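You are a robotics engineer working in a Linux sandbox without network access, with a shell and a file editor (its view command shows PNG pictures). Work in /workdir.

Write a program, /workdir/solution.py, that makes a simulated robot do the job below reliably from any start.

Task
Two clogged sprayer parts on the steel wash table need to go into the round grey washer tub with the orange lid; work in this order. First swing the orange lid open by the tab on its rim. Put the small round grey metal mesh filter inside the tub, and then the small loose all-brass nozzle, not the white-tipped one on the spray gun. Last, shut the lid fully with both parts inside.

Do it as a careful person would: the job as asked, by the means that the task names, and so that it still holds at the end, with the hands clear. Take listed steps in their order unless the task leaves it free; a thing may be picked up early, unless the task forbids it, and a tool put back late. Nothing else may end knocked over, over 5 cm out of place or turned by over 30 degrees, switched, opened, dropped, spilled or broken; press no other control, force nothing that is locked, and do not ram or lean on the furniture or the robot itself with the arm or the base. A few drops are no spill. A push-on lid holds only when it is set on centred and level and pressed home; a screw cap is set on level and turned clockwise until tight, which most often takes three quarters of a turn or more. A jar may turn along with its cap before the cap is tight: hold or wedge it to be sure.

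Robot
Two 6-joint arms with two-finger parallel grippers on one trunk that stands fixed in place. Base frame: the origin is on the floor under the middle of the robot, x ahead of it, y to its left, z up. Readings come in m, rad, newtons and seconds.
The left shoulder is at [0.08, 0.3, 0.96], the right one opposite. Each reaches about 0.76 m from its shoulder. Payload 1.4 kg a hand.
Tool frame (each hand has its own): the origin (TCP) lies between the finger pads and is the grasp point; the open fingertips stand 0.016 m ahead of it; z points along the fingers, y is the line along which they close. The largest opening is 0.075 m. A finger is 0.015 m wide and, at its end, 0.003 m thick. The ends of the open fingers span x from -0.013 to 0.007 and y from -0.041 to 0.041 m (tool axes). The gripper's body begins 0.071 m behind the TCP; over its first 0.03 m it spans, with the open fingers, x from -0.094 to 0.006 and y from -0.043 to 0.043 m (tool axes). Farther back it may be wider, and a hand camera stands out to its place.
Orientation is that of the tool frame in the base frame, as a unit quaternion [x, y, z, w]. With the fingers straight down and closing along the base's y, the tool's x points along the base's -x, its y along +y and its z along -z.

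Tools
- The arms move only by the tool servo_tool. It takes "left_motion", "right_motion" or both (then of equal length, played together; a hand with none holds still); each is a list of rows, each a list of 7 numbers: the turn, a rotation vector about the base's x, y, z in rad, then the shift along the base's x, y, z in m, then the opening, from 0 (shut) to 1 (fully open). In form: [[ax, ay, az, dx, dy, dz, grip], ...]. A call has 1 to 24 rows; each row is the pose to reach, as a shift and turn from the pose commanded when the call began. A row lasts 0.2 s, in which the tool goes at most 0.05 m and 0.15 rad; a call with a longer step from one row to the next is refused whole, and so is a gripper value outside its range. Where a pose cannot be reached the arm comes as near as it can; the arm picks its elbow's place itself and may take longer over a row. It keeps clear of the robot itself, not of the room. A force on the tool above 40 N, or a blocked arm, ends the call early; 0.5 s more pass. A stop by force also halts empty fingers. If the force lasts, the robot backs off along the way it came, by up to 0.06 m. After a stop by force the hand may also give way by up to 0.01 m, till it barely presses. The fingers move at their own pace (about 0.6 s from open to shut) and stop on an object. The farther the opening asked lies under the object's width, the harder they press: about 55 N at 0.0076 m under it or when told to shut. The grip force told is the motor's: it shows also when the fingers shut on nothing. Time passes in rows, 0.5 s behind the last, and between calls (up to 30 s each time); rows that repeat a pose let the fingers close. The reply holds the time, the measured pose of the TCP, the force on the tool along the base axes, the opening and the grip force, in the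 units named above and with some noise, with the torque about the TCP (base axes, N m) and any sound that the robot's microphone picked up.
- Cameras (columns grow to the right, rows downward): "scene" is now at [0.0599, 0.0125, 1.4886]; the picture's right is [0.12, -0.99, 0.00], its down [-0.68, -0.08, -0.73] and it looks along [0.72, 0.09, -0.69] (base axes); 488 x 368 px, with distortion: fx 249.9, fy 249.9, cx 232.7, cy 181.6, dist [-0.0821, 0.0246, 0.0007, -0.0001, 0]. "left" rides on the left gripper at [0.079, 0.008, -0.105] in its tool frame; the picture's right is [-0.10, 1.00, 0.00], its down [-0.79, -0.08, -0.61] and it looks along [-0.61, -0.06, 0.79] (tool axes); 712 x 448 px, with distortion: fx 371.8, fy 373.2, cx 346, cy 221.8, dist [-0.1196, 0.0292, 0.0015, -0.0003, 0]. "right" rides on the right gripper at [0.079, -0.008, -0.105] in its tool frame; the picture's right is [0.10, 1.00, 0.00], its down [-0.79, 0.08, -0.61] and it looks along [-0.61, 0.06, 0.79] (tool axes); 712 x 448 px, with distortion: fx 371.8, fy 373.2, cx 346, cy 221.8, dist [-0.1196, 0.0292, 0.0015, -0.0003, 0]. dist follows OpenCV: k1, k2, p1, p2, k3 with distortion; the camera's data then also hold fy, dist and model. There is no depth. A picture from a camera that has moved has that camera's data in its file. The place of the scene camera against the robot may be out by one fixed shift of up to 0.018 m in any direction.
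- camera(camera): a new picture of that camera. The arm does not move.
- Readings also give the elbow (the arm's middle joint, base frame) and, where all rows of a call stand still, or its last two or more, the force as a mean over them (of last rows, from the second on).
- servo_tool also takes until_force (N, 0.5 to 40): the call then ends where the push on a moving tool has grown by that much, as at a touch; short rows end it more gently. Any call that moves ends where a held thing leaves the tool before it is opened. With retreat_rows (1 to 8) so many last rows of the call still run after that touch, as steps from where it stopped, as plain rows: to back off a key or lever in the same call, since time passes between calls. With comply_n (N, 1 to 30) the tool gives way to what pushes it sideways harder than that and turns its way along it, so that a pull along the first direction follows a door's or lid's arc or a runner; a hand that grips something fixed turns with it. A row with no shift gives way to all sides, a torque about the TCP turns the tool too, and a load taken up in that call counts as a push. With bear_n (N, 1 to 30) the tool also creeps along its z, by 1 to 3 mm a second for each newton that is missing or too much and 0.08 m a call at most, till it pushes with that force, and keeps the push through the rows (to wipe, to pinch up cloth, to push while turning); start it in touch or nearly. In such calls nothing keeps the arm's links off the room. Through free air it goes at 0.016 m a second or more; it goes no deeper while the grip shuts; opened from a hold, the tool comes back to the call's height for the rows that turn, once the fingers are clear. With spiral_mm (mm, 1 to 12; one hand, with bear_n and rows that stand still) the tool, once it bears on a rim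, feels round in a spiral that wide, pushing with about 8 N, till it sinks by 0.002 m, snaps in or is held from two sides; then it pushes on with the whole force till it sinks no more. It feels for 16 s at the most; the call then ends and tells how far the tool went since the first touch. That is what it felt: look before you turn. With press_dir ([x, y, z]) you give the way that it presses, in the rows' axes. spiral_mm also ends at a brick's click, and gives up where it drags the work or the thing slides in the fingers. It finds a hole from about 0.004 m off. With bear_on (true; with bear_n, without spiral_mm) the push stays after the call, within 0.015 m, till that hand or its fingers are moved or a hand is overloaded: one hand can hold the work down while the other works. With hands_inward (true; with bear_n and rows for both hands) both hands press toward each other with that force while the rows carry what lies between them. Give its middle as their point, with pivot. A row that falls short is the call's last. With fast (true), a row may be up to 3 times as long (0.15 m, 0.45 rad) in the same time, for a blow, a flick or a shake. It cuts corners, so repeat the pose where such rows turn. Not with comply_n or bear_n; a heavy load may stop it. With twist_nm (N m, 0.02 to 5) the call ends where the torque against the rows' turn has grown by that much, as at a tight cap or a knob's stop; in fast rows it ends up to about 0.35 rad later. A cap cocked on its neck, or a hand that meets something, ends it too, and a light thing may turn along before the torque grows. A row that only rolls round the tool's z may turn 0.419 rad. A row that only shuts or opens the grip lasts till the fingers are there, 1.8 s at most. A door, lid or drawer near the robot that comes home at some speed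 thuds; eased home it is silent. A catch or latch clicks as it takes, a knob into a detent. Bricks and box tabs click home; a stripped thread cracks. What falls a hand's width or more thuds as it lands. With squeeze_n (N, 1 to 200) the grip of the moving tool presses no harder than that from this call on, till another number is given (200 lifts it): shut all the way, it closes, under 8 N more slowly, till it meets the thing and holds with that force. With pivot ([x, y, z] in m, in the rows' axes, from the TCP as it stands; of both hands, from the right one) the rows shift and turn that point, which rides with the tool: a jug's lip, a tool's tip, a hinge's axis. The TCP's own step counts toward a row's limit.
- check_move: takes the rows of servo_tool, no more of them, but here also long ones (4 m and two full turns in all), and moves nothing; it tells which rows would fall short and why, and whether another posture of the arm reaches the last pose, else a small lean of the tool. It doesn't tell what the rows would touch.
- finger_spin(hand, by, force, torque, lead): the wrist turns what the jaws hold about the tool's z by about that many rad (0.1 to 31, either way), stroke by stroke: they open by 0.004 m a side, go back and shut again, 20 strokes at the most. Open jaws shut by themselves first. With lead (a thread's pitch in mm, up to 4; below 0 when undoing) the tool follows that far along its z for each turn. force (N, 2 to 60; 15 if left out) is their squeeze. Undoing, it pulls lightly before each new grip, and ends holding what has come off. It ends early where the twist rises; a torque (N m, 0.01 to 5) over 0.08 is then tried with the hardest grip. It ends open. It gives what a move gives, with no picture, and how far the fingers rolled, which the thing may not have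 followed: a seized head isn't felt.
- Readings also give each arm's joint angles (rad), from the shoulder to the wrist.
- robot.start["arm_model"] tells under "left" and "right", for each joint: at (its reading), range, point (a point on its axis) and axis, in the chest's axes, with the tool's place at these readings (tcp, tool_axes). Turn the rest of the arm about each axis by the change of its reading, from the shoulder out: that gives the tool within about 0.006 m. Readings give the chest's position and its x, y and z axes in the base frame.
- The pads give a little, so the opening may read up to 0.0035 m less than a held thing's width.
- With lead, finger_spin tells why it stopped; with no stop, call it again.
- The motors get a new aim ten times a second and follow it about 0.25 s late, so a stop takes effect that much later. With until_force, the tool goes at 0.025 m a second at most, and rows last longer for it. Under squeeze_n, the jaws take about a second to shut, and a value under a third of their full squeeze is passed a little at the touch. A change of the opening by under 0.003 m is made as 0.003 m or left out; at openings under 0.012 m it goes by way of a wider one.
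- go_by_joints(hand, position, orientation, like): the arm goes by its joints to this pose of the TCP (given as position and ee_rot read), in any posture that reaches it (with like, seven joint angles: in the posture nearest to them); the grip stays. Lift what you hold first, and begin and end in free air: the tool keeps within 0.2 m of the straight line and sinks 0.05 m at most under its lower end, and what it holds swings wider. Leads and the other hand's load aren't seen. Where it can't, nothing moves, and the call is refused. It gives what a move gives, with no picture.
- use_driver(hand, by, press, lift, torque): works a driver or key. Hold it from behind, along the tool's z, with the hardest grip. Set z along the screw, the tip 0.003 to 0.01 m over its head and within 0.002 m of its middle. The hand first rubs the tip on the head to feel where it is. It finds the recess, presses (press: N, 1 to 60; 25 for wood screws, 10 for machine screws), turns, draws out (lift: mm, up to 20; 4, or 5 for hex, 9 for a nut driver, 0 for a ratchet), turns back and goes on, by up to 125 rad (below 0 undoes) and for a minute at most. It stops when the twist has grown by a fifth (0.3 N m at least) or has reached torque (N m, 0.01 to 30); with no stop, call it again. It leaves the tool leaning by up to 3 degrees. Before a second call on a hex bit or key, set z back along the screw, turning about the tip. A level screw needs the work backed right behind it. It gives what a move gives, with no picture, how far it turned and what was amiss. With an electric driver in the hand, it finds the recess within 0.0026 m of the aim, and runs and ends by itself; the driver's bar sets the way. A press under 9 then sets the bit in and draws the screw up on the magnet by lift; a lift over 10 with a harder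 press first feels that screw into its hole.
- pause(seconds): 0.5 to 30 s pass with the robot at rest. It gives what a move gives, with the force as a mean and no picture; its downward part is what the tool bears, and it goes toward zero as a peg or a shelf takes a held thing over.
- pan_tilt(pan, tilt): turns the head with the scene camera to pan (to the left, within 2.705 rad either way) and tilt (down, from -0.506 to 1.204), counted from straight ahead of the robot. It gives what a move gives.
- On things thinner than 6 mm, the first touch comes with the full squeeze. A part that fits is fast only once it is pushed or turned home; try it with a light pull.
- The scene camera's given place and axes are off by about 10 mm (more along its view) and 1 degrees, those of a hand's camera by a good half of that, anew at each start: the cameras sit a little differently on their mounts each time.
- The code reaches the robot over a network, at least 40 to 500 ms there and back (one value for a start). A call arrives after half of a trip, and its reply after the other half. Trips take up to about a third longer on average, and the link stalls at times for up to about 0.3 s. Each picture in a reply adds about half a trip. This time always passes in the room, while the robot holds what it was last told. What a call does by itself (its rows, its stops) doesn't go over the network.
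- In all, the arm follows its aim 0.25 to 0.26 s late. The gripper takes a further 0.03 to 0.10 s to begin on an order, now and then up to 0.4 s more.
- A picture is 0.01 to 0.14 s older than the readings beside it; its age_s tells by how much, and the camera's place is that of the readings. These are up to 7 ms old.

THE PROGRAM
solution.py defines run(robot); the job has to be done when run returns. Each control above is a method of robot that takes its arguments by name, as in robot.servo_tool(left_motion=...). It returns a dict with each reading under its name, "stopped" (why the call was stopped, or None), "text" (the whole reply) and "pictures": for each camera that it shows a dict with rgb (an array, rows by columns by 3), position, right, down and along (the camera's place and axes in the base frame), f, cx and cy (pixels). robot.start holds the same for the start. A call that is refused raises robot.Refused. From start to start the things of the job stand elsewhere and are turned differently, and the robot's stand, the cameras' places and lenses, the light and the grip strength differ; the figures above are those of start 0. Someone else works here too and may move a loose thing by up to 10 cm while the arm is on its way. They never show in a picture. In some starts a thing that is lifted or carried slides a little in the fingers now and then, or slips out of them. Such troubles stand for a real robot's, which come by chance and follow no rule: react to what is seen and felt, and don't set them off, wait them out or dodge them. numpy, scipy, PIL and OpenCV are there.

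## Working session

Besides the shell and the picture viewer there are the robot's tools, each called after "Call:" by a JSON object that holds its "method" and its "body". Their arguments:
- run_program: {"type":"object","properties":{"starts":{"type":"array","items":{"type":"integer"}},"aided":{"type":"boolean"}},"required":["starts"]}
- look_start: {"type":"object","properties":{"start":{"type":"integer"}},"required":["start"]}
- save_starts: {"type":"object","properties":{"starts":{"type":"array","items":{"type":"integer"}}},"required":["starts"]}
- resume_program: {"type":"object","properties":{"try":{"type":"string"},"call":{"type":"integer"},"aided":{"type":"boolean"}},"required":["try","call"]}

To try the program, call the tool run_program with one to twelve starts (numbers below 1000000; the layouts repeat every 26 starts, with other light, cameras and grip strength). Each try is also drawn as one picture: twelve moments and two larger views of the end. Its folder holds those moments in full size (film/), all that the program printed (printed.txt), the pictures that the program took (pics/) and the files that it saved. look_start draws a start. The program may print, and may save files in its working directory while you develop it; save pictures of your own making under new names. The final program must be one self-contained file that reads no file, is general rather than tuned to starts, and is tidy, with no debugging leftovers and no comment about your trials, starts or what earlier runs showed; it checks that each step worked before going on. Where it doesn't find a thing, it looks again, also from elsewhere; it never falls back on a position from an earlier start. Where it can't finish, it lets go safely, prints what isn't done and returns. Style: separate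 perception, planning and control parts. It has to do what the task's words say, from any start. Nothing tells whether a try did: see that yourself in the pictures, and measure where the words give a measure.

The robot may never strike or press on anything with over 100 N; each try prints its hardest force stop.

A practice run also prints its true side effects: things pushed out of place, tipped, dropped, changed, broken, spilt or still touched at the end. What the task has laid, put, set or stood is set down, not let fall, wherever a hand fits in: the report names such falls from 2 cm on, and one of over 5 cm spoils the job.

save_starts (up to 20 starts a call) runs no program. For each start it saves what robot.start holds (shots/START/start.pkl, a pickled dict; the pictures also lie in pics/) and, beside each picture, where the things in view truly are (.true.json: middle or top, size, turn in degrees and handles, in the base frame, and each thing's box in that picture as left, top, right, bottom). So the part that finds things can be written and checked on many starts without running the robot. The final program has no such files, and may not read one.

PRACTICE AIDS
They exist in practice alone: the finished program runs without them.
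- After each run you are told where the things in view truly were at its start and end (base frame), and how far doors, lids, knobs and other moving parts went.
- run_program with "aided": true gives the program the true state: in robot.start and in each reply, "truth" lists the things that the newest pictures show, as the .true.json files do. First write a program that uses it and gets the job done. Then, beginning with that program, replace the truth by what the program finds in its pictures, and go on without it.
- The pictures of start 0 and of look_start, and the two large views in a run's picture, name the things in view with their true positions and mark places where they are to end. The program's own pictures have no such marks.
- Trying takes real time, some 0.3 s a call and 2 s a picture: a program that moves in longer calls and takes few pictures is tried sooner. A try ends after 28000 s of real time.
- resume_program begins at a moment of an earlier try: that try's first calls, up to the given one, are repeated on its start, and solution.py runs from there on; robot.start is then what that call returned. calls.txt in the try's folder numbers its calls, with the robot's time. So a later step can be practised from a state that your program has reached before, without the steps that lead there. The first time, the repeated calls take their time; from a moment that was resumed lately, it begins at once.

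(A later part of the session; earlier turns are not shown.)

```bash
cd /workdir && sed -n 330,600p src/job.py; cat dev/wrap.py
```

```text
        for a, b in zip(poses, poses[1:]):
            path = [a.toward(b, share).joints(tub) for share in (0.33, 0.67, 1.0)]
            if not self.rig.follow(side, path, 0.012):
                break
            self.rig.learn(side, path[-1], 0.6)
        return unloaded

    def press(self, pose, forces):
        """Presses the lid home in short pushes, each a little harder, till the catch clicks."""
        rig, arm = self.rig, pose.touch.arm
        q = rig.joints(arm.side)
        nib = rig.pose(arm.side)[1] @ pose.touch.nib
        give = arm.jacobian(q).T @ np.r_[-UP, np.cross(nib, -UP)] / arm.STIFFNESS
        for force in forces:
            if rig.clicks:
                break
            down = rig.rows(arm.side, [q + force * give], 0.03)
            rig.send(arm.side, down + [down[-1]] * 2 + rig.rows(arm.side, [q], 0.04, down[-1]))

    def leave(self, pose, unloaded):
        side = pose.touch.arm.side
        self.belief.expect_angle(pose.angle, 0.12)
        self.belief.doubt(place=0.004, heading=0.03)
        self.rig.trims[side] = unloaded
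        self.rig.follow(side, self.way_out(pose, 0.012), 0.012)
        self.worker.see_lid(side)
        self.worker.regroup()


class Seeker:
    """Finding one part, on the table or in the tub."""

    SURE, LIKELY = 0.5, 0.33

    def __init__(self, worker, part):
        self.worker, self.belief, self.part = worker, worker.belief, part
        self.may_lie = False        # whether it may have toppled
        self.last_place = None
        self.finder = None          # of the newest picture
        self.views = []             # the arm, target and posture of each look so far

    def look(self, camera, cells, stances=None):
        """Sightings of the part in these cells in a new picture; the best comes first."""
        tub, angle = self.belief.tub, self.belief.angle
        self.finder = PartFinder(self.worker.snapshot(camera), self.part, self.worker.blockers(camera),
                                 2.0 if camera == "scene" else 0.55)

        def search(stances):
            found = self.finder.search(cells, stances, lambda points, eye: tub.hides(points, eye, angle),
                                       8 if camera == "scene" else 3)
            return [sighting for sighting in found if sighting.middle[0] > self.worker.edge]
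        found = search(stances or self.part.stances[:1])
        if self.may_lie and not stances and not (found and found[0].score > self.SURE + 0.12):
            lying = search(self.part.stances[1:])
            if lying and not (found and found[0].score > lying[0].score - 0.04):
                found = lying
        return found

    def sure(self, found):
        return found[0] if found and found[0].score > self.SURE else None

    def locate(self):
        """Looks with the hands' cameras where the part is likeliest to be; the head's camera gives hints."""
        tub, odds = self.belief.tub, Odds(self.belief.tub, self.worker.edge)
        likes = []
        if self.last_place is not None:
            odds.expect(self.last_place, 0.05)
        for count in range(14):
            if count == (0 if self.last_place is None else 2):
                self.worker.park_both()
                for sighting in self.look("scene", odds.cells, self.part.stances[:1]):
                    odds.favour(sighting)
            side = self.go_to_view(odds)
            if side is None:
                odds.rule_out([])
                continue
            found = self.look(side, odds.cells)
            if self.sure(found):
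                self.last_place = found[0].middle
                return found[0]
            places = odds.cells + 0.01 * UP
            odds.rule_out(self.finder.shows(places) & ~tub.hides(places, self.finder.camera.place, self.belief.angle))
            if found and found[0].score > self.LIKELY and all(np.linalg.norm(found[0].middle - like) > CELL for like in likes):
                likes.append(found[0].middle)
                odds.expect(found[0].middle, CELL / 2)
        self.may_lie = True
        raise Setback("the %s wasn't found" % self.part.name)

    def go_to_view(self, odds):
        """Takes a hand to where it sees the likeliest cell, in a way not yet tried; tells which hand, if any."""
        places = odds.cells + 0.01 * UP
        target, options = places[np.argmax(odds.weights)], []
        for side, distance in itertools.product(SIDES, (0.27, 0.35)):
            unlike = [q for arm, place, q in self.views if arm == side and np.linalg.norm(place - target) < 1.5 * CELL]
            cost, q = self.worker.view_of(side, places, odds.weights, distance, unlike)
            options.append((cost + 4 * np.linalg.norm(self.worker.arms[side].points[0] - target), side, q))
        _, side, q = min(options, key=lambda option: option[0])
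        if q is None:
            return None
        self.views.append((side, target, q))
        self.worker.rig.set_grip(side, JAW)
        self.worker.travel(side, q)
        return side

    def follow_up(self, side, sighting, tolerance):
        """Sees the part again from nearer, unless the tub is in the way; it must still be about where it was."""
        found = self.look(side, cells_round(sighting.middle, 0.06, TABLE), [sighting.stance])
        if found and found[0].score > self.LIKELY and np.linalg.norm(found[0].middle - sighting.middle) < tolerance:
            return found[0]
        if self.belief.tub.screens(sighting.middle, self.finder.camera.place[None], self.belief.angle)[0]:
            return sighting
        raise Setback("the %s is not where it was" % self.part.name)


class PartWork:
    """Taking one part from the table to the tub's floor."""

    def __init__(self, worker, lid, part, taken):
        self.worker, self.rig, self.belief = worker, worker.rig, worker.belief
        self.lid, self.part, self.taken = lid, part, taken
        self.seeker = Seeker(worker, part)
        self.grasp = None           # while the part is held
        self.grasped = None         # where it was last taken from
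        self.tries = []             # the place, the arm and the posture of each grasp so far

    def put(self):
        if not self.holding():
            sighting = self.seeker.locate()
            if not self.inside(sighting.middle):
                self.pick(self.get_at(sighting), sighting)
        if self.holding():
            if self.belief.angle < self.belief.tub.wide - 0.15:
                self.lid.open()
            sighting = self.deposit()
        self.taken.append(self.belief.tub.axes.T @ (sighting.middle - self.belief.tub.middle))

    def holding(self):
        """Whether the part is still between the fingers."""
        side = self.grasp and self.grasp.arm.side
        if side and self.rig.width(side) < 0.008:
            self.seeker.last_place = self.rig.pose(side)[0]
            self.let_go(JAW)
        return self.grasp is not None

    def let_go(self, width):
        side, self.grasp = self.grasp.arm.side, None
        self.worker.loads.pop(side, None)
        self.rig.set_grip(side, width)

    def inside(self, place):
        return np.linalg.norm((place - self.belief.tub.middle)[..., :2], axis=-1) < 0.1

    def taken_places(self):
        return [self.belief.tub.middle + self.belief.tub.axes @ place for place in self.taken]

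    def failures(self, sighting):
        """The arms and postures that have failed to take the part from where it is now."""
        return [(arm, q) for place, arm, q in self.tries if np.linalg.norm(place - sighting.middle) < 0.025]

    def get_at(self, sighting):
        """Plans the grasp. For a part that stands behind the hinge, the lid is lowered and a new try is called for."""
        def plan(angle):
            return plan_transfer(self.worker.arms, self.worker.room, angle, self.part, sighting,
                                 self.seeker.finder.clutter(sighting), self.taken_places(), self.failures(sighting))
        grasp = plan(self.belief.angle)
        cost = grasp.cost if grasp else np.inf
        if cost > 3 and self.belief.angle > self.lid.HALF + 0.2:
            easier = plan(self.lid.HALF)
            if easier and easier.cost < cost - 2:
                self.lid.swing(self.lid.HALF)
                raise Setback("the lid was in the way of the %s" % self.part.name)
        if grasp is None:
            raise Setback("the %s is out of reach" % self.part.name)
        return grasp

    def pick(self, grasp, sighting):
        worker, rig = self.worker, self.rig
        side, tolerance = grasp.arm.side, 0.055 if self.failures(sighting) else 0.025
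        self.tries.append((sighting.middle, grasp.arm, grasp.joints(sighting)))
        rig.set_grip(side, JAW)
        worker.travel(side, grasp.joints(sighting, grasp.HOVER))
        sighting = self.seeker.follow_up(side, sighting, tolerance)
        rig.set_grip(side, grasp.width)
        rig.settle(side, grasp.joints(sighting, grasp.HOVER), 0.004)
        rig.settle(side, grasp.joints(sighting, grasp.NEAR))
        sighting = self.seeker.follow_up(side, sighting, tolerance / 2)
        rig.settle(side, grasp.joints(sighting, grasp.NEAR), 0.003)
        rig.settle(side, grasp.joints(sighting), 0.0015)
        rig.set_grip(side, 0.0)
        rig.set_grip(side, 0.0, squeeze=rig.FIRM)
        self.grasp, self.grasped, self.seeker.may_lie = grasp, sighting, True
        worker.loads[side] = np.r_[grasp.load(sighting), self.part.radius]
        rig.follow(side, [grasp.joints(sighting, grasp.HOVER)], 0.012)
        if not self.holding():
            raise Setback("the %s slid out of the fingers" % self.part.name)

    def put_back(self):
        """Sets a part that is still held down where it was taken from."""
        if self.holding():
            grasp, side = self.grasp, self.grasp.arm.side
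            self.worker.travel(side, grasp.joints(self.grasped, grasp.HOVER))
            self.rig.settle(side, grasp.joints(self.grasped, 0.002))
            self.let_go(grasp.width)
            self.rig.follow(side, [grasp.joints(self.grasped, grasp.HOVER)], 0.012)

    def deposit(self):
        """Sets the held part on the tub's floor, and returns a sighting of it there."""
        worker, rig, side = self.worker, self.rig, self.grasp.arm.side
        load = worker.loads[side][:3]
        deposit = plan_deposit(self.grasp.arm, worker.room, self.belief.angle, self.part, load, self.grasp.rot[2],
                               self.taken_places())
        if deposit is None:
            raise Setback("the hand doesn't fit into the tub")
        way = deposit.STEPS[::-1]
        try:
            worker.travel(side, deposit.joints(self.belief.tub, way[0]))
            worker.confirm_lid(side)
            tub = self.belief.tub
            rig.settle(side, deposit.joints(tub, way[0]), 0.003)
            for lift in way[1:]:
                worker.move(side, [deposit.joints(tub, lift)], 0.012)
                rig.learn(side, deposit.joints(tub, lift), 0.6)
            rig.settle(side, deposit.joints(tub), 0.004, 1)
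        finally:
            held = self.holding()
        pos, rot = rig.pose(side)
        self.seeker.last_place = pos + rot @ load
        low = self.seeker.last_place[2] - self.part.height / 2 - TUB_FLOOR < 0.042
        if held and low:
            self.let_go(rig.width(side) + 0.013)
        rig.follow(side, [deposit.joints(tub, lift) for lift in deposit.STEPS[1:]], 0.012)
        if self.holding():
            raise Setback("the hand didn't get down into the tub")
        rig.set_grip(side, JAW)
        found = self.seeker.look(side, cells_round(tub.middle, 0.07, TUB_FLOOR))
        sighting = self.seeker.sure(found) or self.seeker.locate()
        if not self.inside(sighting.middle):
            raise Setback("the %s lies outside the tub" % self.part.name)
        return sighting


def persist(worker, step, tries):
    """Carries out a step, and after a setback looks again and repeats it. Returns the last trouble, if it failed."""
    trouble = None
    for _ in range(tries):
        try:
            if trouble:
                worker.regroup()
            step()
            return None
        except (Setback, worker.robot.Refused) as setback:
            trouble = str(setback)
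    return trouble


def run(robot):
    worker = Worker(robot)
    lid, taken = LidWork(worker), []
    tub = TubWork(worker, lid)
    parts = [PartWork(worker, lid, part, taken) for part in (FILTER, NOZZLE)]
    steps = [("find the tub", worker.get_ready, 1), ("get at the tab", tub.present, 4), ("open the lid", lid.open, 3),
             *(("put the %s into the tub" % work.part.name, work.put, 9) for work in parts),
             ("shut the lid", lid.shut, 3), ("leave the tub as it stood", tub.restore, 5)]
    for done, (_, step, tries) in enumerate(steps):
        trouble = persist(worker, step, tries)
        if trouble:
            for last_step in [work.put_back for work in parts] + [worker.park_both]:
                persist(worker, last_step, 2)
            print("Not done: %s (%s)." % ("; ".join(name for name, _, _ in steps[done:]), trouble))
            return
    print("Done: both parts are in the tub and the lid is shut.")


import pickle, time, traceback
LOG = []
TRUE = {}
class Proxy:
    def __init__(self, robot):
        self._r = robot; self.start = robot.start; self.Refused = robot.Refused; self.n = 0; self._take(robot.start); LOG.append(dict(name="start", reply=robot.start))
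    def _take(self, r):
        t = r.get("truth"); t = t["things"] if isinstance(t, dict) else t
        for x in t or []:
            o = TRUE.get(x["name"])
            if o and x["name"] in ("foam cannon mesh filter", "clogged brass nozzle", "pad washer") and np.linalg.norm(np.subtract(o["centre"], x["centre"])) > 0.015 and x["centre"][2] < 0.86:
                say("MOVED", x["name"], o["centre"], "->", x["centre"], "tilt", x.get("tilt"), "from tub %.3f" % np.linalg.norm(x["centre"][:2] - true_tub()[:2]))
        TRUE.update({x["name"]: x for x in t or []}); TRUE["fresh"] = [x["name"] for x in t or []]
    def __getattr__(self, name):
        def call(**kw):
            r = getattr(self._r, name)(**kw); self.n += 1; self._take(r)
            LOG.append(dict(n=self.n, name=name, kw=kw, reply=r))
            extra = [l[:150] for l in r["text"].split("\n") if l.startswith(("heard", "stopped")) or "short" in l] + ([r["stopped"]] if r.get("stopped") else [])
            if extra: say("   !", extra)
            return r
        return call
def say(*a):
    LOG.append(dict(name="say", text=" ".join(str(x) for x in a)))
def true_tub():
    l = TRUE.get("pad washer lid")
    if not l: return np.zeros(4)
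    a = np.array(l["axis"]); u = unit(np.cross(UP, a)); P = np.array(l["pivot"])
    return np.r_[(P + HINGE * u)[:2], math.atan2(u[1], u[0]), math.radians(l["now"])]
_observe = Belief.observe_lid
def observe(self, name, picture, blockers):
    before = (self.mean.copy(), self.spread.copy(), dict(self.mounts)); self.quality = ()
    ok = _observe(self, name, picture, blockers); t = true_tub(); d = self.mean[:4] - t
    LOG.append(dict(name="lid", cam=name, picture=picture, blockers=blockers, before=before, after=self.mean.copy(), ok=ok, true=t))
    say("   lid", name, ok, np.round(self.quality).astype(int), "angle %.1f+-%.1f" % (math.degrees(self.angle), math.degrees(self.spread[3, 3] ** .5)),
        "true" if "pad washer lid" in TRUE["fresh"] else "old", np.round(t * [1, 1, 57.3, 57.3], 3), "err", np.round([d[0] * 1000, d[1] * 1000, wrap(d[2]) * 57.3], 1))
    return ok
Belief.observe_lid = observe
NAME = {FILTER: "foam cannon mesh filter", NOZZLE: "clogged brass nozzle"}
def spy(owner, name, text):
    old = owner[name] if isinstance(owner, dict) else getattr(owner, name)
    def new(*a, **k):
        t = time.process_time(); r = old(*a, **k); line = text(r, *a, **k)
        if line: say(name, line, "(%.0fs)" % (time.process_time() - t))
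        return r
    if isinstance(owner, dict): owner[name] = new
    else: setattr(owner, name, new)
mm = lambda v: np.round(np.array(v) * 1000, 1)
def _look(r, self, camera, cells, stances=None, stretch=0):
    t = TRUE.get(NAME[self.part]); F = self.finder
    LOG.append(dict(name="part", cam=camera, picture=F.camera.picture, place=F.camera.place, axes=F.camera.axes, part=self.part.name, cells=cells,
                    blockers=self.worker.blockers(camera), belief=self.belief.mean.copy(), true=t, found=[(s.middle, s.stance, s.score) for s in r]))
    rank = [(k, round(s.score, 2)) for k, s in enumerate(r) if t and np.linalg.norm(s.middle - t["centre"]) < 0.03]
    return "%s %s " % (self.part.name[0], camera) + " | ".join("%.2f%s %s" % (s.score, "" if Part.upright(s.stance) else "L", s.middle.round(3)) for s in r[:1]) + (
        " next %.2f" % r[1].score if len(r) > 1 else "") + (" err %s tilt %s" % (mm(r[0].middle - t["centre"]), t["tilt"]) if rank and rank[0][0] == 0 else " MISS %s %s" % (rank, t and t["centre"]))
spy(Seeker, "look", _look)
G = globals()
spy(G, "plan_turn", lambda r, *a: r and "%s up %s %.0f>%.0f" % (r[0].arm.side, r[0].rot[2].round(2), r[1][0].heading * 57.3, r[1][-1].heading * 57.3))
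spy(G, "plan_stroke", lambda P, *a: P and "%s%d cost %.1f %.0f>%.0f" % (P[0].touch.arm.side, P[0].touch.finger, P[-1].cost, P[0].angle * 57.3, P[-1].angle * 57.3))
spy(G, "plan_transfer", lambda g, *a: g and "%s cost %.1f up %s y %s clutter %d" % (g.arm.side, g.cost, g.rot[2].round(2), g.rot[:, 1].round(2), len(a[5])))
def _dep(d, *a):
    if d and "plan_transfer" not in "".join(traceback.format_stack()): return "cost %.1f fall %.0f up %s way %s" % (d.cost, d.fall * 1000, d.rot[2].round(2), d.way.round(2))
spy(G, "plan_deposit", _dep)
spy(LidWork, "flick", lambda r, self, pose, h: "%s cost %.1f height %.3f" % (pose.touch.arm.side, pose.cost, h))
spy(Rig, "set_grip", lambda r, self, side, width, **k: width < 0.05 and "%s %.3f -> %.4f tip z %.4f" % (side, width, self.width(side), (self.pose(side)[0] + self.pose(side)[1] @ NIB)[2]))
spy(Rig, "settle", lambda r, *a, **k: r > 0.004 and "miss %.1f" % (r * 1000))
spy(Rig, "learn", lambda r, self, side, q, gain=0.8, effort=1.0: effort > 1 and self.miss(side, q) > 0.012 and "miss %.1f trim %s" % (self.miss(side, q) * 1000, self.trims[side].round(3)))
spy(Worker, "see_furniture", lambda r, self, p: "foamer %s edge %.3f" % (self.foamer.round(3), self.edge) + (" err %s" % mm(self.foamer - np.array(TRUE["forty degree nozzle"]["centre"][:2]) - [0.23, 0.185]) if "forty degree nozzle" in TRUE else ""))
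def _setback(self, *a): Exception.__init__(self, *a); say("SETBACK", *a); print("setback:", *a)
Setback.__init__ = _setback
main = run
def run(robot):
    np.set_printoptions(suppress=True, linewidth=200)
    try:
        main(Proxy(robot))
    except Exception:
        print(traceback.format_exc()[-700:])
    finally:
        pickle.dump(LOG, open("log.pkl", "wb"))
        n = 0; lines = []
        for e in LOG:
            n = e.get("n", n)
            if e["name"] == "say": lines.append("%3d %s" % (n, e["text"]))
        open("notes.txt", "w").write("\n".join(lines) + "\n")
_pick = PartWork.pick
def pick(self, grasp, sighting):
    _pick(self, grasp, sighting); side = self.grasp.arm.side; cam = self.worker.snapshot(side); pos, rot = self.rig.pose(side); t = TRUE.get(NAME[self.part])
    LOG.append(dict(name="held", picture=cam.picture, place=cam.place, axes=cam.axes, pos=pos, rot=rot, load=self.worker.loads[side], part=self.part.name, true=t, side=side, up=self.grasp.rot[2]))
    say("held", "err", t and mm(pos + rot @ self.worker.loads[side][:3] - t["centre"]), "tilt", t and t["tilt"])
PartWork.pick = pick
spy(Reach, "route", lambda p, self, a, b: (p is None or len(p) > 2) and "%s legs %s clear %.0f" % (self.arm.side, p and len(p) - 1, p and 1000 * np.percentile(self.clearance(densify(p)), 20) or 0))
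```

```bash
cd /workdir && cat src/perception.py
```

```text
# ---------------------------------------------------------------------------
# Perception: cameras, the lid, the parts, and the errors of the arms' readings
# ---------------------------------------------------------------------------

FINGER_OUTLINE = np.array([     # a finger's silhouette near its tip: x, y from the pad, z
    [-0.0255, 0.0, -0.0107], [-0.0194, 0.0, -0.0007], [-0.0051, 0.0, 0.0162], [0.0042, 0.0007, 0.0184],
    [0.0052, 0.0032, 0.0185], [0.0052, 0.0061, 0.0023], [0.0052, 0.0074, -0.0055], [0.0052, 0.0109, -0.0167]])


def sample(image, pixels):
    return map_coordinates(image, [pixels[..., 1], pixels[..., 0]], order=1, mode="nearest")


def box_grid(half_sizes, counts):
    axes = [np.linspace(-half, half, count) for half, count in zip(half_sizes, counts)]
    return np.stack(np.meshgrid(*axes), -1).reshape(-1, len(axes))


class Camera:
    """A lens at a place; axes holds the picture's right, its down and the line of sight as columns."""

    def __init__(self, picture, place=None, axes=None):
        self.picture = picture
        self.place = np.array(picture["position"], float) if place is None else place
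        given = np.stack([picture["right"], picture["down"], picture["along"]], 1)
        self.axes = Rotation.from_matrix(given).as_matrix() if axes is None else axes
        self.focal = np.array([picture["f"], picture.get("fy", picture["f"])], float)
        self.centre = np.array([picture["cx"], picture["cy"]], float)
        self.distortion = np.array(picture.get("dist", np.zeros(5)), float)
        self.size = np.array(picture["rgb"].shape[1::-1])

    def pixels(self, points):
        local = (points - self.place) @ self.axes
        depth = np.maximum(local[..., 2], 0.01)
        x, y = np.clip(local[..., 0] / depth, -1.6, 1.6), np.clip(local[..., 1] / depth, -1.6, 1.6)
        k1, k2, p1, p2, k3 = self.distortion
        r = x * x + y * y
        bulge = 1 + r * (k1 + r * (k2 + r * k3))
        bent = [x * bulge + 2 * p1 * x * y + p2 * (r + 2 * x * x), y * bulge + 2 * p2 * x * y + p1 * (r + 2 * y * y)]
        return np.stack(bent, -1) * self.focal + self.centre

    def rays(self, pixels):
        bent = (np.reshape(pixels, (-1, 1, 2)) - self.centre) / self.focal
        flat = cv2.undistortPoints(bent, np.eye(3), self.distortion).reshape(-1, 2)
        return unit(np.c_[flat, np.ones(len(flat))] @ self.axes.T)

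    def on_plane(self, pixels, height):
        rays = self.rays(pixels)
        return self.place + rays * ((height - self.place[2]) / np.minimum(rays[:, 2], -1e-3))[:, None]

    def shows(self, pixels, border=2):
        return np.all((pixels >= border) & (pixels <= self.size - 1 - border), -1)


def lens_shift(cameras, width):
    """How far a hand's camera sits from its given place, told by the fingers in its pictures.

    The cameras are given in the tool frame, and so is the shift."""
    ends = list(zip(FINGER_OUTLINE, FINGER_OUTLINE[1:], (8, 8, 8, 3, 8, 8, 6)))
    points = np.vstack([np.linspace(a, b, n + 2)[1:-1] for a, b, n in ends]) + [0, width / 2, 0]
    ahead = points + 1e-4 * np.vstack([np.tile(unit(b - a), (n, 1)) for a, b, n in ends])
    slopes = []
    for camera in cameras:
        light = cv2.GaussianBlur(np.log(camera.picture["rgb"].astype(np.float32).mean(2) + 15), (0, 0), 1.0)
        slopes.append([cv2.Sobel(light, cv2.CV_32F, 1, 0) / 8, cv2.Sobel(light, cv2.CV_32F, 0, 1) / 8])
    lens = cameras[0]

    def best_of(shifts):
        score = 0
        for mirror in (1, -1):
            flip = [1, mirror, 1]
            along = mirror * unit(lens.pixels(ahead * flip) - lens.pixels(points * flip))
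            at = lens.pixels(points * flip - shifts[:, None]).astype(np.float32)
            for pair in slopes:
                gx, gy = (cv2.remap(slope, at, None, cv2.INTER_LINEAR) for slope in pair)
                rise = gx * along[:, 1] - gy * along[:, 0]
                rise = np.where(rise > 0, rise, -0.5 * rise)
                score = score + (rise / (rise + 0.06)).mean(1)
        return shifts[np.argmax(score)]

    rough = best_of(box_grid([0.017, 0.015, 0.028], [29, 25, 23]) @ lens.axes.T)
    return best_of(rough + box_grid([0.0015, 0.0015, 0.003], [11, 11, 11]) @ lens.axes.T)


def orange_mask(rgb):
    """The lid's pixels, cut off at half the strength of its colour."""
    r, g, b = np.moveaxis(cv2.GaussianBlur(rgb.astype(np.float32), (0, 0), 0.6), -1, 0)
    strength = np.minimum(g - b, 0.8 * (r - g))
    core = ((strength > 0.16 * r) & (r - b > 0.55 * r) & (strength > 12)).astype(np.uint8)
    core = cv2.morphologyEx(core, cv2.MORPH_OPEN, np.ones((2, 2), np.uint8))
    near = np.ones((5, 5), np.uint8)
    typical = cv2.blur(strength * core, (7, 7)) / np.maximum(cv2.blur(core.astype(np.float32), (7, 7)), 1e-3)
    return (cv2.dilate(core, near) > 0) & (strength > 0.5 * typical)


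def with_shade_and_glare(rgb, mask):
    """Widens a mask of the lid by the dull and the pale orange patches that adjoin it."""
    r, g, b = np.moveaxis(cv2.GaussianBlur(rgb.astype(np.float32), (0, 0), 1.0), -1, 0)
    warm = (r - b > 0.3 * r + 3) & (r - g > 0.17 * r) & (g - b > 0.04 * r)
    patches = binary_opening(warm & ~binary_dilation(mask, iterations=2), np.ones((3, 3)))
    return binary_propagation(mask, mask=mask | (warm & binary_dilation(patches, np.ones((5, 5)))))


def signed_distance(mask):
    """Pixels to the outer edge of the mask's patches, above zero outside them."""
    mask = mask.astype(np.uint8)
    cv2.drawContours(mask, cv2.findContours(mask, cv2.RETR_EXTERNAL, cv2.CHAIN_APPROX_NONE)[0], -1, 1, -1)
    outside = cv2.distanceTransform(1 - mask, cv2.DIST_L2, 5)
    inside = cv2.distanceTransform(mask, cv2.DIST_L2, 5)
    return cv2.GaussianBlur(np.where(mask > 0, 0.5 - inside, outside - 0.5).astype(float), (0, 0), 0.7)


RIM = 90     # so many of the outline's points lie on the round rim, the others on the tab


def lid_outline():
    """Points round the lid in its own plane, and their outward normals."""
    start = math.asin(TAB_HALF / LID_RADIUS)
    round_ = np.linspace(start + 0.05, 2 * np.pi - start - 0.05, RIM)
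    rim = np.c_[np.cos(round_), np.sin(round_)]
    side = np.linspace(HINGE + LID_RADIUS + 0.002, TAB_END - 0.003, 8)
    end = np.linspace(0.003 - TAB_HALF, TAB_HALF - 0.003, 12)
    points = np.vstack([rim * LID_RADIUS + [HINGE, 0], np.c_[side, 0 * side + TAB_HALF],
                        np.c_[side, 0 * side - TAB_HALF], np.c_[0 * end + TAB_END, end]])
    return points, np.vstack([rim, np.tile([0, 1], (8, 1)), np.tile([0, -1], (8, 1)), np.tile([1, 0], (12, 1))])


OUTLINE, OUTLINE_NORMALS = lid_outline()


def lid_silhouette(tub, angle, eye):
    """The points of the lid's rim that bound it as seen from eye."""
    local = tub.to_lid(eye, angle)
    facing = np.einsum("ij,ij->i", local[:2] - OUTLINE, OUTLINE_NORMALS) > 0
    above = local[2] > (LID_UNDER + LID_TOP) / 2
    return tub.from_lid(np.c_[OUTLINE, np.where(facing == above, LID_UNDER, LID_TOP)], angle)


def hidden(points, eye, balls):
    """Which points lie behind one of the balls (x, y, z, radius)."""
    far = np.linalg.norm(points - eye, axis=1)
    rel = balls[:, :3] - eye
    along = ((points - eye) / far[:, None]) @ rel.T
    beside = (rel ** 2).sum(1) - along ** 2
    return np.any((beside < balls[:, 3] ** 2) & (along > 0) & (along < far[:, None]), 1)


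class LidFit:
    """Lays the lid's outline on its edge in one picture.

    The unknowns are the tub's x, y and heading, the lid's angle, the camera's shift and turn,
    and by how many pixels the mask is too wide. From near by, shade and glare give the lid a second edge."""

    def __init__(self, camera, blockers, near):
        self.camera, self.blockers, self.near = camera, blockers, near
        self.mask = orange_mask(camera.picture["rgb"])
        self.fields = []

    def moved(self, guess):
        return Camera(self.camera.picture, self.camera.place + guess[4:7], turn(guess[7:10]) @ self.camera.axes)

    def focus(self, guess, margin):
        """Keeps the orange patches that lie near the expected lid; tells whether there are any."""
        pixels = self.moved(guess).pixels(lid_silhouette(Tub(*guess[:3]), guess[3], self.camera.place))
        region = cv2.fillConvexPoly(np.zeros(self.mask.shape, np.uint8), cv2.convexHull(pixels.astype(np.int32)), 1)
        region = cv2.distanceTransform(1 - region, cv2.DIST_L2, 3) <= margin
        count, labels, stats, _ = cv2.connectedComponentsWithStats(self.mask.astype(np.uint8))
        inside = np.bincount(labels[region], minlength=count) * (np.arange(count) > 0)
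        if inside.max() < 40:
            return False
        kept = np.isin(labels, np.nonzero(inside >= max(10, 0.03 * inside.max()))[0])
        self.fields = [signed_distance(kept)]
        if self.near:
            self.fields.append(signed_distance(with_shade_and_glare(self.camera.picture["rgb"], kept)))
        return True

    def visible(self, guess):
        tub, camera = Tub(*guess[:3]), self.moved(guess)
        points = lid_silhouette(tub, guess[3], camera.place)
        covered = tub.hides(points, camera.place, guess[3], plate=False)
        pixels = camera.pixels(points)
        for face in (slice(RIM), slice(RIM, None)):
            hull = cv2.convexHull(pixels[face].astype(np.float32))
            covered |= [cv2.pointPolygonTest(hull, pixel, True) > 1.5 for pixel in pixels.tolist()]
        return camera.shows(pixels, 4) & ~covered & ~hidden(points, self.camera.place, self.blockers)

    def misses(self, guess, seen):
        points = lid_silhouette(Tub(*guess[:3]), guess[3], self.camera.place)[seen]
        misses = np.array([sample(field, self.moved(guess).pixels(points)) for field in self.fields]) + guess[10]
        return np.take_along_axis(misses, np.abs(misses).argmin(0)[None], 0)[0]

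    def badness(self, guess, tolerance):
        """The mean of a bounded miss over the outline; what can't be seen counts as half wrong."""
        seen = self.visible(guess)
        miss = (self.misses(guess, seen) / tolerance) ** 2
        return (np.sum(miss / (1 + miss)) + 0.5 * np.sum(~seen)) / len(seen)

    def solve(self, guess, mean, spread, tolerances):
        """The likeliest unknowns, their covariance, and the misses of the outline's visible points."""
        root = np.linalg.cholesky(spread)
        white = np.linalg.solve(root, guess - mean)
        for tolerance in tolerances:
            seen = self.visible(mean + root @ white)

            def errors(w):
                miss = self.misses(mean + root @ w, seen) / tolerance
                return np.r_[0.7 * np.sign(miss) * np.sqrt(np.log1p(miss ** 2)), w]
            result = least_squares(errors, white, max_nfev=12, ftol=1e-3)
            white = result.x
        guess = mean + root @ white
        return guess, root @ np.linalg.inv(result.jac.T @ result.jac) @ root.T, self.misses(guess, seen)


class Belief:
    """A Gaussian estimate of the tub, the lid's angle, the scene camera's error and the arms' errors.

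    An arm's error is an offset and a slope for each joint, and a small turn of its camera."""

    SCENE = slice(4, 10)
    HANDS = {"left": slice(10, 25), "right": slice(25, 40)}

    def __init__(self, arms):
        self.arms = arms
        hand = np.r_[0.012, 0.03, 0.03, 0.03, 0.03, 0.045, np.full(6, 0.013), np.full(3, 0.01)]
        self.mean = np.zeros(40)
        self.spread = np.diag(np.r_[0.1, 0.1, 2.0, 0.002, np.full(3, 0.015), np.full(3, 0.018), hand, hand] ** 2)
        self.mounts = {}

    @property
    def tub(self):
        return Tub(*self.mean[:3])

    @property
    def angle(self):
        return float(self.mean[3])

    def doubt(self, place=0.0, heading=0.0, angle=0.0):
        """Allows for the tub or its lid having moved by about so much."""
        self.spread[:4, :4] += np.diag(np.square([place, place, heading, angle]))

    def expect_angle(self, angle, doubt):
        self.spread[3, :] = self.spread[:, 3] = 0
        self.mean[3], self.spread[3, 3] = angle, doubt ** 2

    def joint_error(self, side, q):
        error = self.mean[self.HANDS[side]]
        return error[:6] + error[6:12] * (q - self.arms[side].at)

    def true_joints(self, side, read):
        return read + self.joint_error(side, read)

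    def read_joints(self, side, true):
        return true - self.joint_error(side, true - self.joint_error(side, true))

    def camera(self, name, picture):
        """The camera as it truly stood, how the state moves it (shift, turn), and the covariance of the rest."""
        given = Camera(picture)
        moves = np.zeros((6, len(self.mean)))
        if name == "scene":
            moves[:, self.SCENE] = np.eye(6)
            error = self.mean[self.SCENE]
            return Camera(picture, given.place + error[:3], turn(error[3:]) @ given.axes), moves, 1e-7 * np.eye(6)
        arm, (lens, axes, shift) = self.arms[name], self.mounts[name]
        rot = given.axes @ axes.T
        read = arm.inverse(given.place - rot @ lens, rot)[0]
        pos, rot = arm.forward(self.true_joints(name, read))
        tilt = turn(self.mean[self.HANDS[name]][12:])
        tips = np.array([0.0, 0.0, TIP])
        offset = rot @ (tips + tilt @ (lens + shift - tips))
        speed = arm.jacobian(read)
        speed[:3] += np.cross(speed[3:].T, offset).T
        about_tips = np.vstack([np.cross(rot.T, offset - rot @ tips).T, rot])
        moves[:, self.HANDS[name]] = np.hstack([speed, speed * (read - arm.at), about_tips])
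        return Camera(picture, pos + offset, rot @ tilt @ axes), moves, 0.0025 ** 2 * speed @ speed.T + 1e-7 * np.eye(6)

    def observe_lid(self, name, picture, blockers):
        """Takes in one picture; tells whether the lid is where it was expected, or None if too little of it shows."""
        camera, moves, noise = self.camera(name, picture)
        link = np.vstack([np.eye(4, len(self.mean)), moves, np.zeros(len(self.mean))])
        spread = link @ self.spread @ link.T
        spread[4:10, 4:10] += noise
        spread[10, 10] = 0.4 ** 2
        mean = np.r_[self.mean[:4], np.zeros(7)]
        fit = LidFit(camera, blockers, name != "scene")
        blur = self._pixel_doubt(fit, mean, spread)
        if fit.visible(mean).sum() < 20 and blur < 30:
            return None
        if not fit.focus(mean, 2 * blur):
            return False
        tolerances = [t for t in (30, 10, 4) if t < 1.5 * blur] + [2, 1]
        results = [fit.solve(guess, mean, spread, tolerances) for guess in self._guesses(fit, mean, spread, blur)]
        close = 2.5 if fit.near else 1.5
        guess, narrowed, misses = max(results, key=lambda result: np.sum(np.abs(result[2]) < close))
        surprise = (guess - mean) @ np.linalg.solve(spread, guess - mean)
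        fitting = np.sum(np.abs(misses) < close)
        self.quality = (fitting, len(misses), surprise, blur)
        if fitting < 0.6 * len(misses) or surprise > 60:
            return False
        if fitting < 20:
            return None
        gain = self.spread @ link.T @ np.linalg.inv(spread)
        self.mean += gain @ (guess - mean)
        self.spread -= gain @ (spread - narrowed) @ gain.T
        return True

    @staticmethod
    def _pixel_doubt(fit, mean, spread):
        """By how many pixels the lid's outline may lie off in the picture."""
        def drawn(guess):
            return fit.moved(guess).pixels(Tub(*guess[:3]).from_lid(np.c_[OUTLINE, 0 * OUTLINE[:, 0]], guess[3]))
        shifts = [(drawn(mean + 0.01 * column) - drawn(mean)) * 100 for column in np.linalg.cholesky(spread).T]
        doubts, shown = np.sqrt(np.sum(np.square(shifts), (0, 2))), fit.camera.shows(drawn(mean))
        return 3 + float(np.median(doubts[shown] if shown.any() else doubts))

    @staticmethod
    def _guesses(fit, mean, spread, blur):
        """Where to begin the fit: as expected, and at the best lid angle and heading where these are unsure."""
        guesses = [mean]
        if spread[3, 3] > 0.1 ** 2:
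            scan = [np.r_[mean[:3], angle, mean[4:]] for angle in np.arange(0, 1.67, 0.06)]
            guesses.append(min(scan, key=lambda guess: fit.badness(guess, 0.012 * fit.camera.focal[0])))
        if spread[2, 2] > 0.04 ** 2:
            placed = fit.solve(guesses[-1], mean, spread, [t for t in (30, 10) if t < blur] + [4, 2])[0]
            swing = min(3 * math.sqrt(spread[2, 2]), math.pi)
            scan = [placed + offset * np.eye(11)[2] for offset in np.arange(-swing, swing, 0.04)]
            guesses.append(min(scan, key=lambda guess: fit.badness(guess, 1.5)))
        return guesses

    def find_tub(self, picture, blockers):
        """Looks for the lid anywhere on the table in a scene picture."""
        camera = self.camera("scene", picture)[0]
        count, labels, stats, middles = cv2.connectedComponentsWithStats(orange_mask(picture["rgb"]).astype(np.uint8))
        tub = self.tub
        offset = tub.from_lid([HINGE, 0, LID_TOP], self.angle) - tub.middle
        places = camera.on_plane(middles, offset[2]) - offset
        on_table = (places[:, 0] > 0.25) & (places[:, 0] < 0.9) & (np.abs(places[:, 1]) < 0.5)
        areas = stats[:, cv2.CC_STAT_AREA] * on_table * (np.arange(count) > 0)
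        if areas.max() < 100:
            return False
        self.mean[:2] = places[np.argmax(areas), :2]
        self.doubt(place=0.05, heading=0.3)
        return self.observe_lid("scene", picture, blockers)
```

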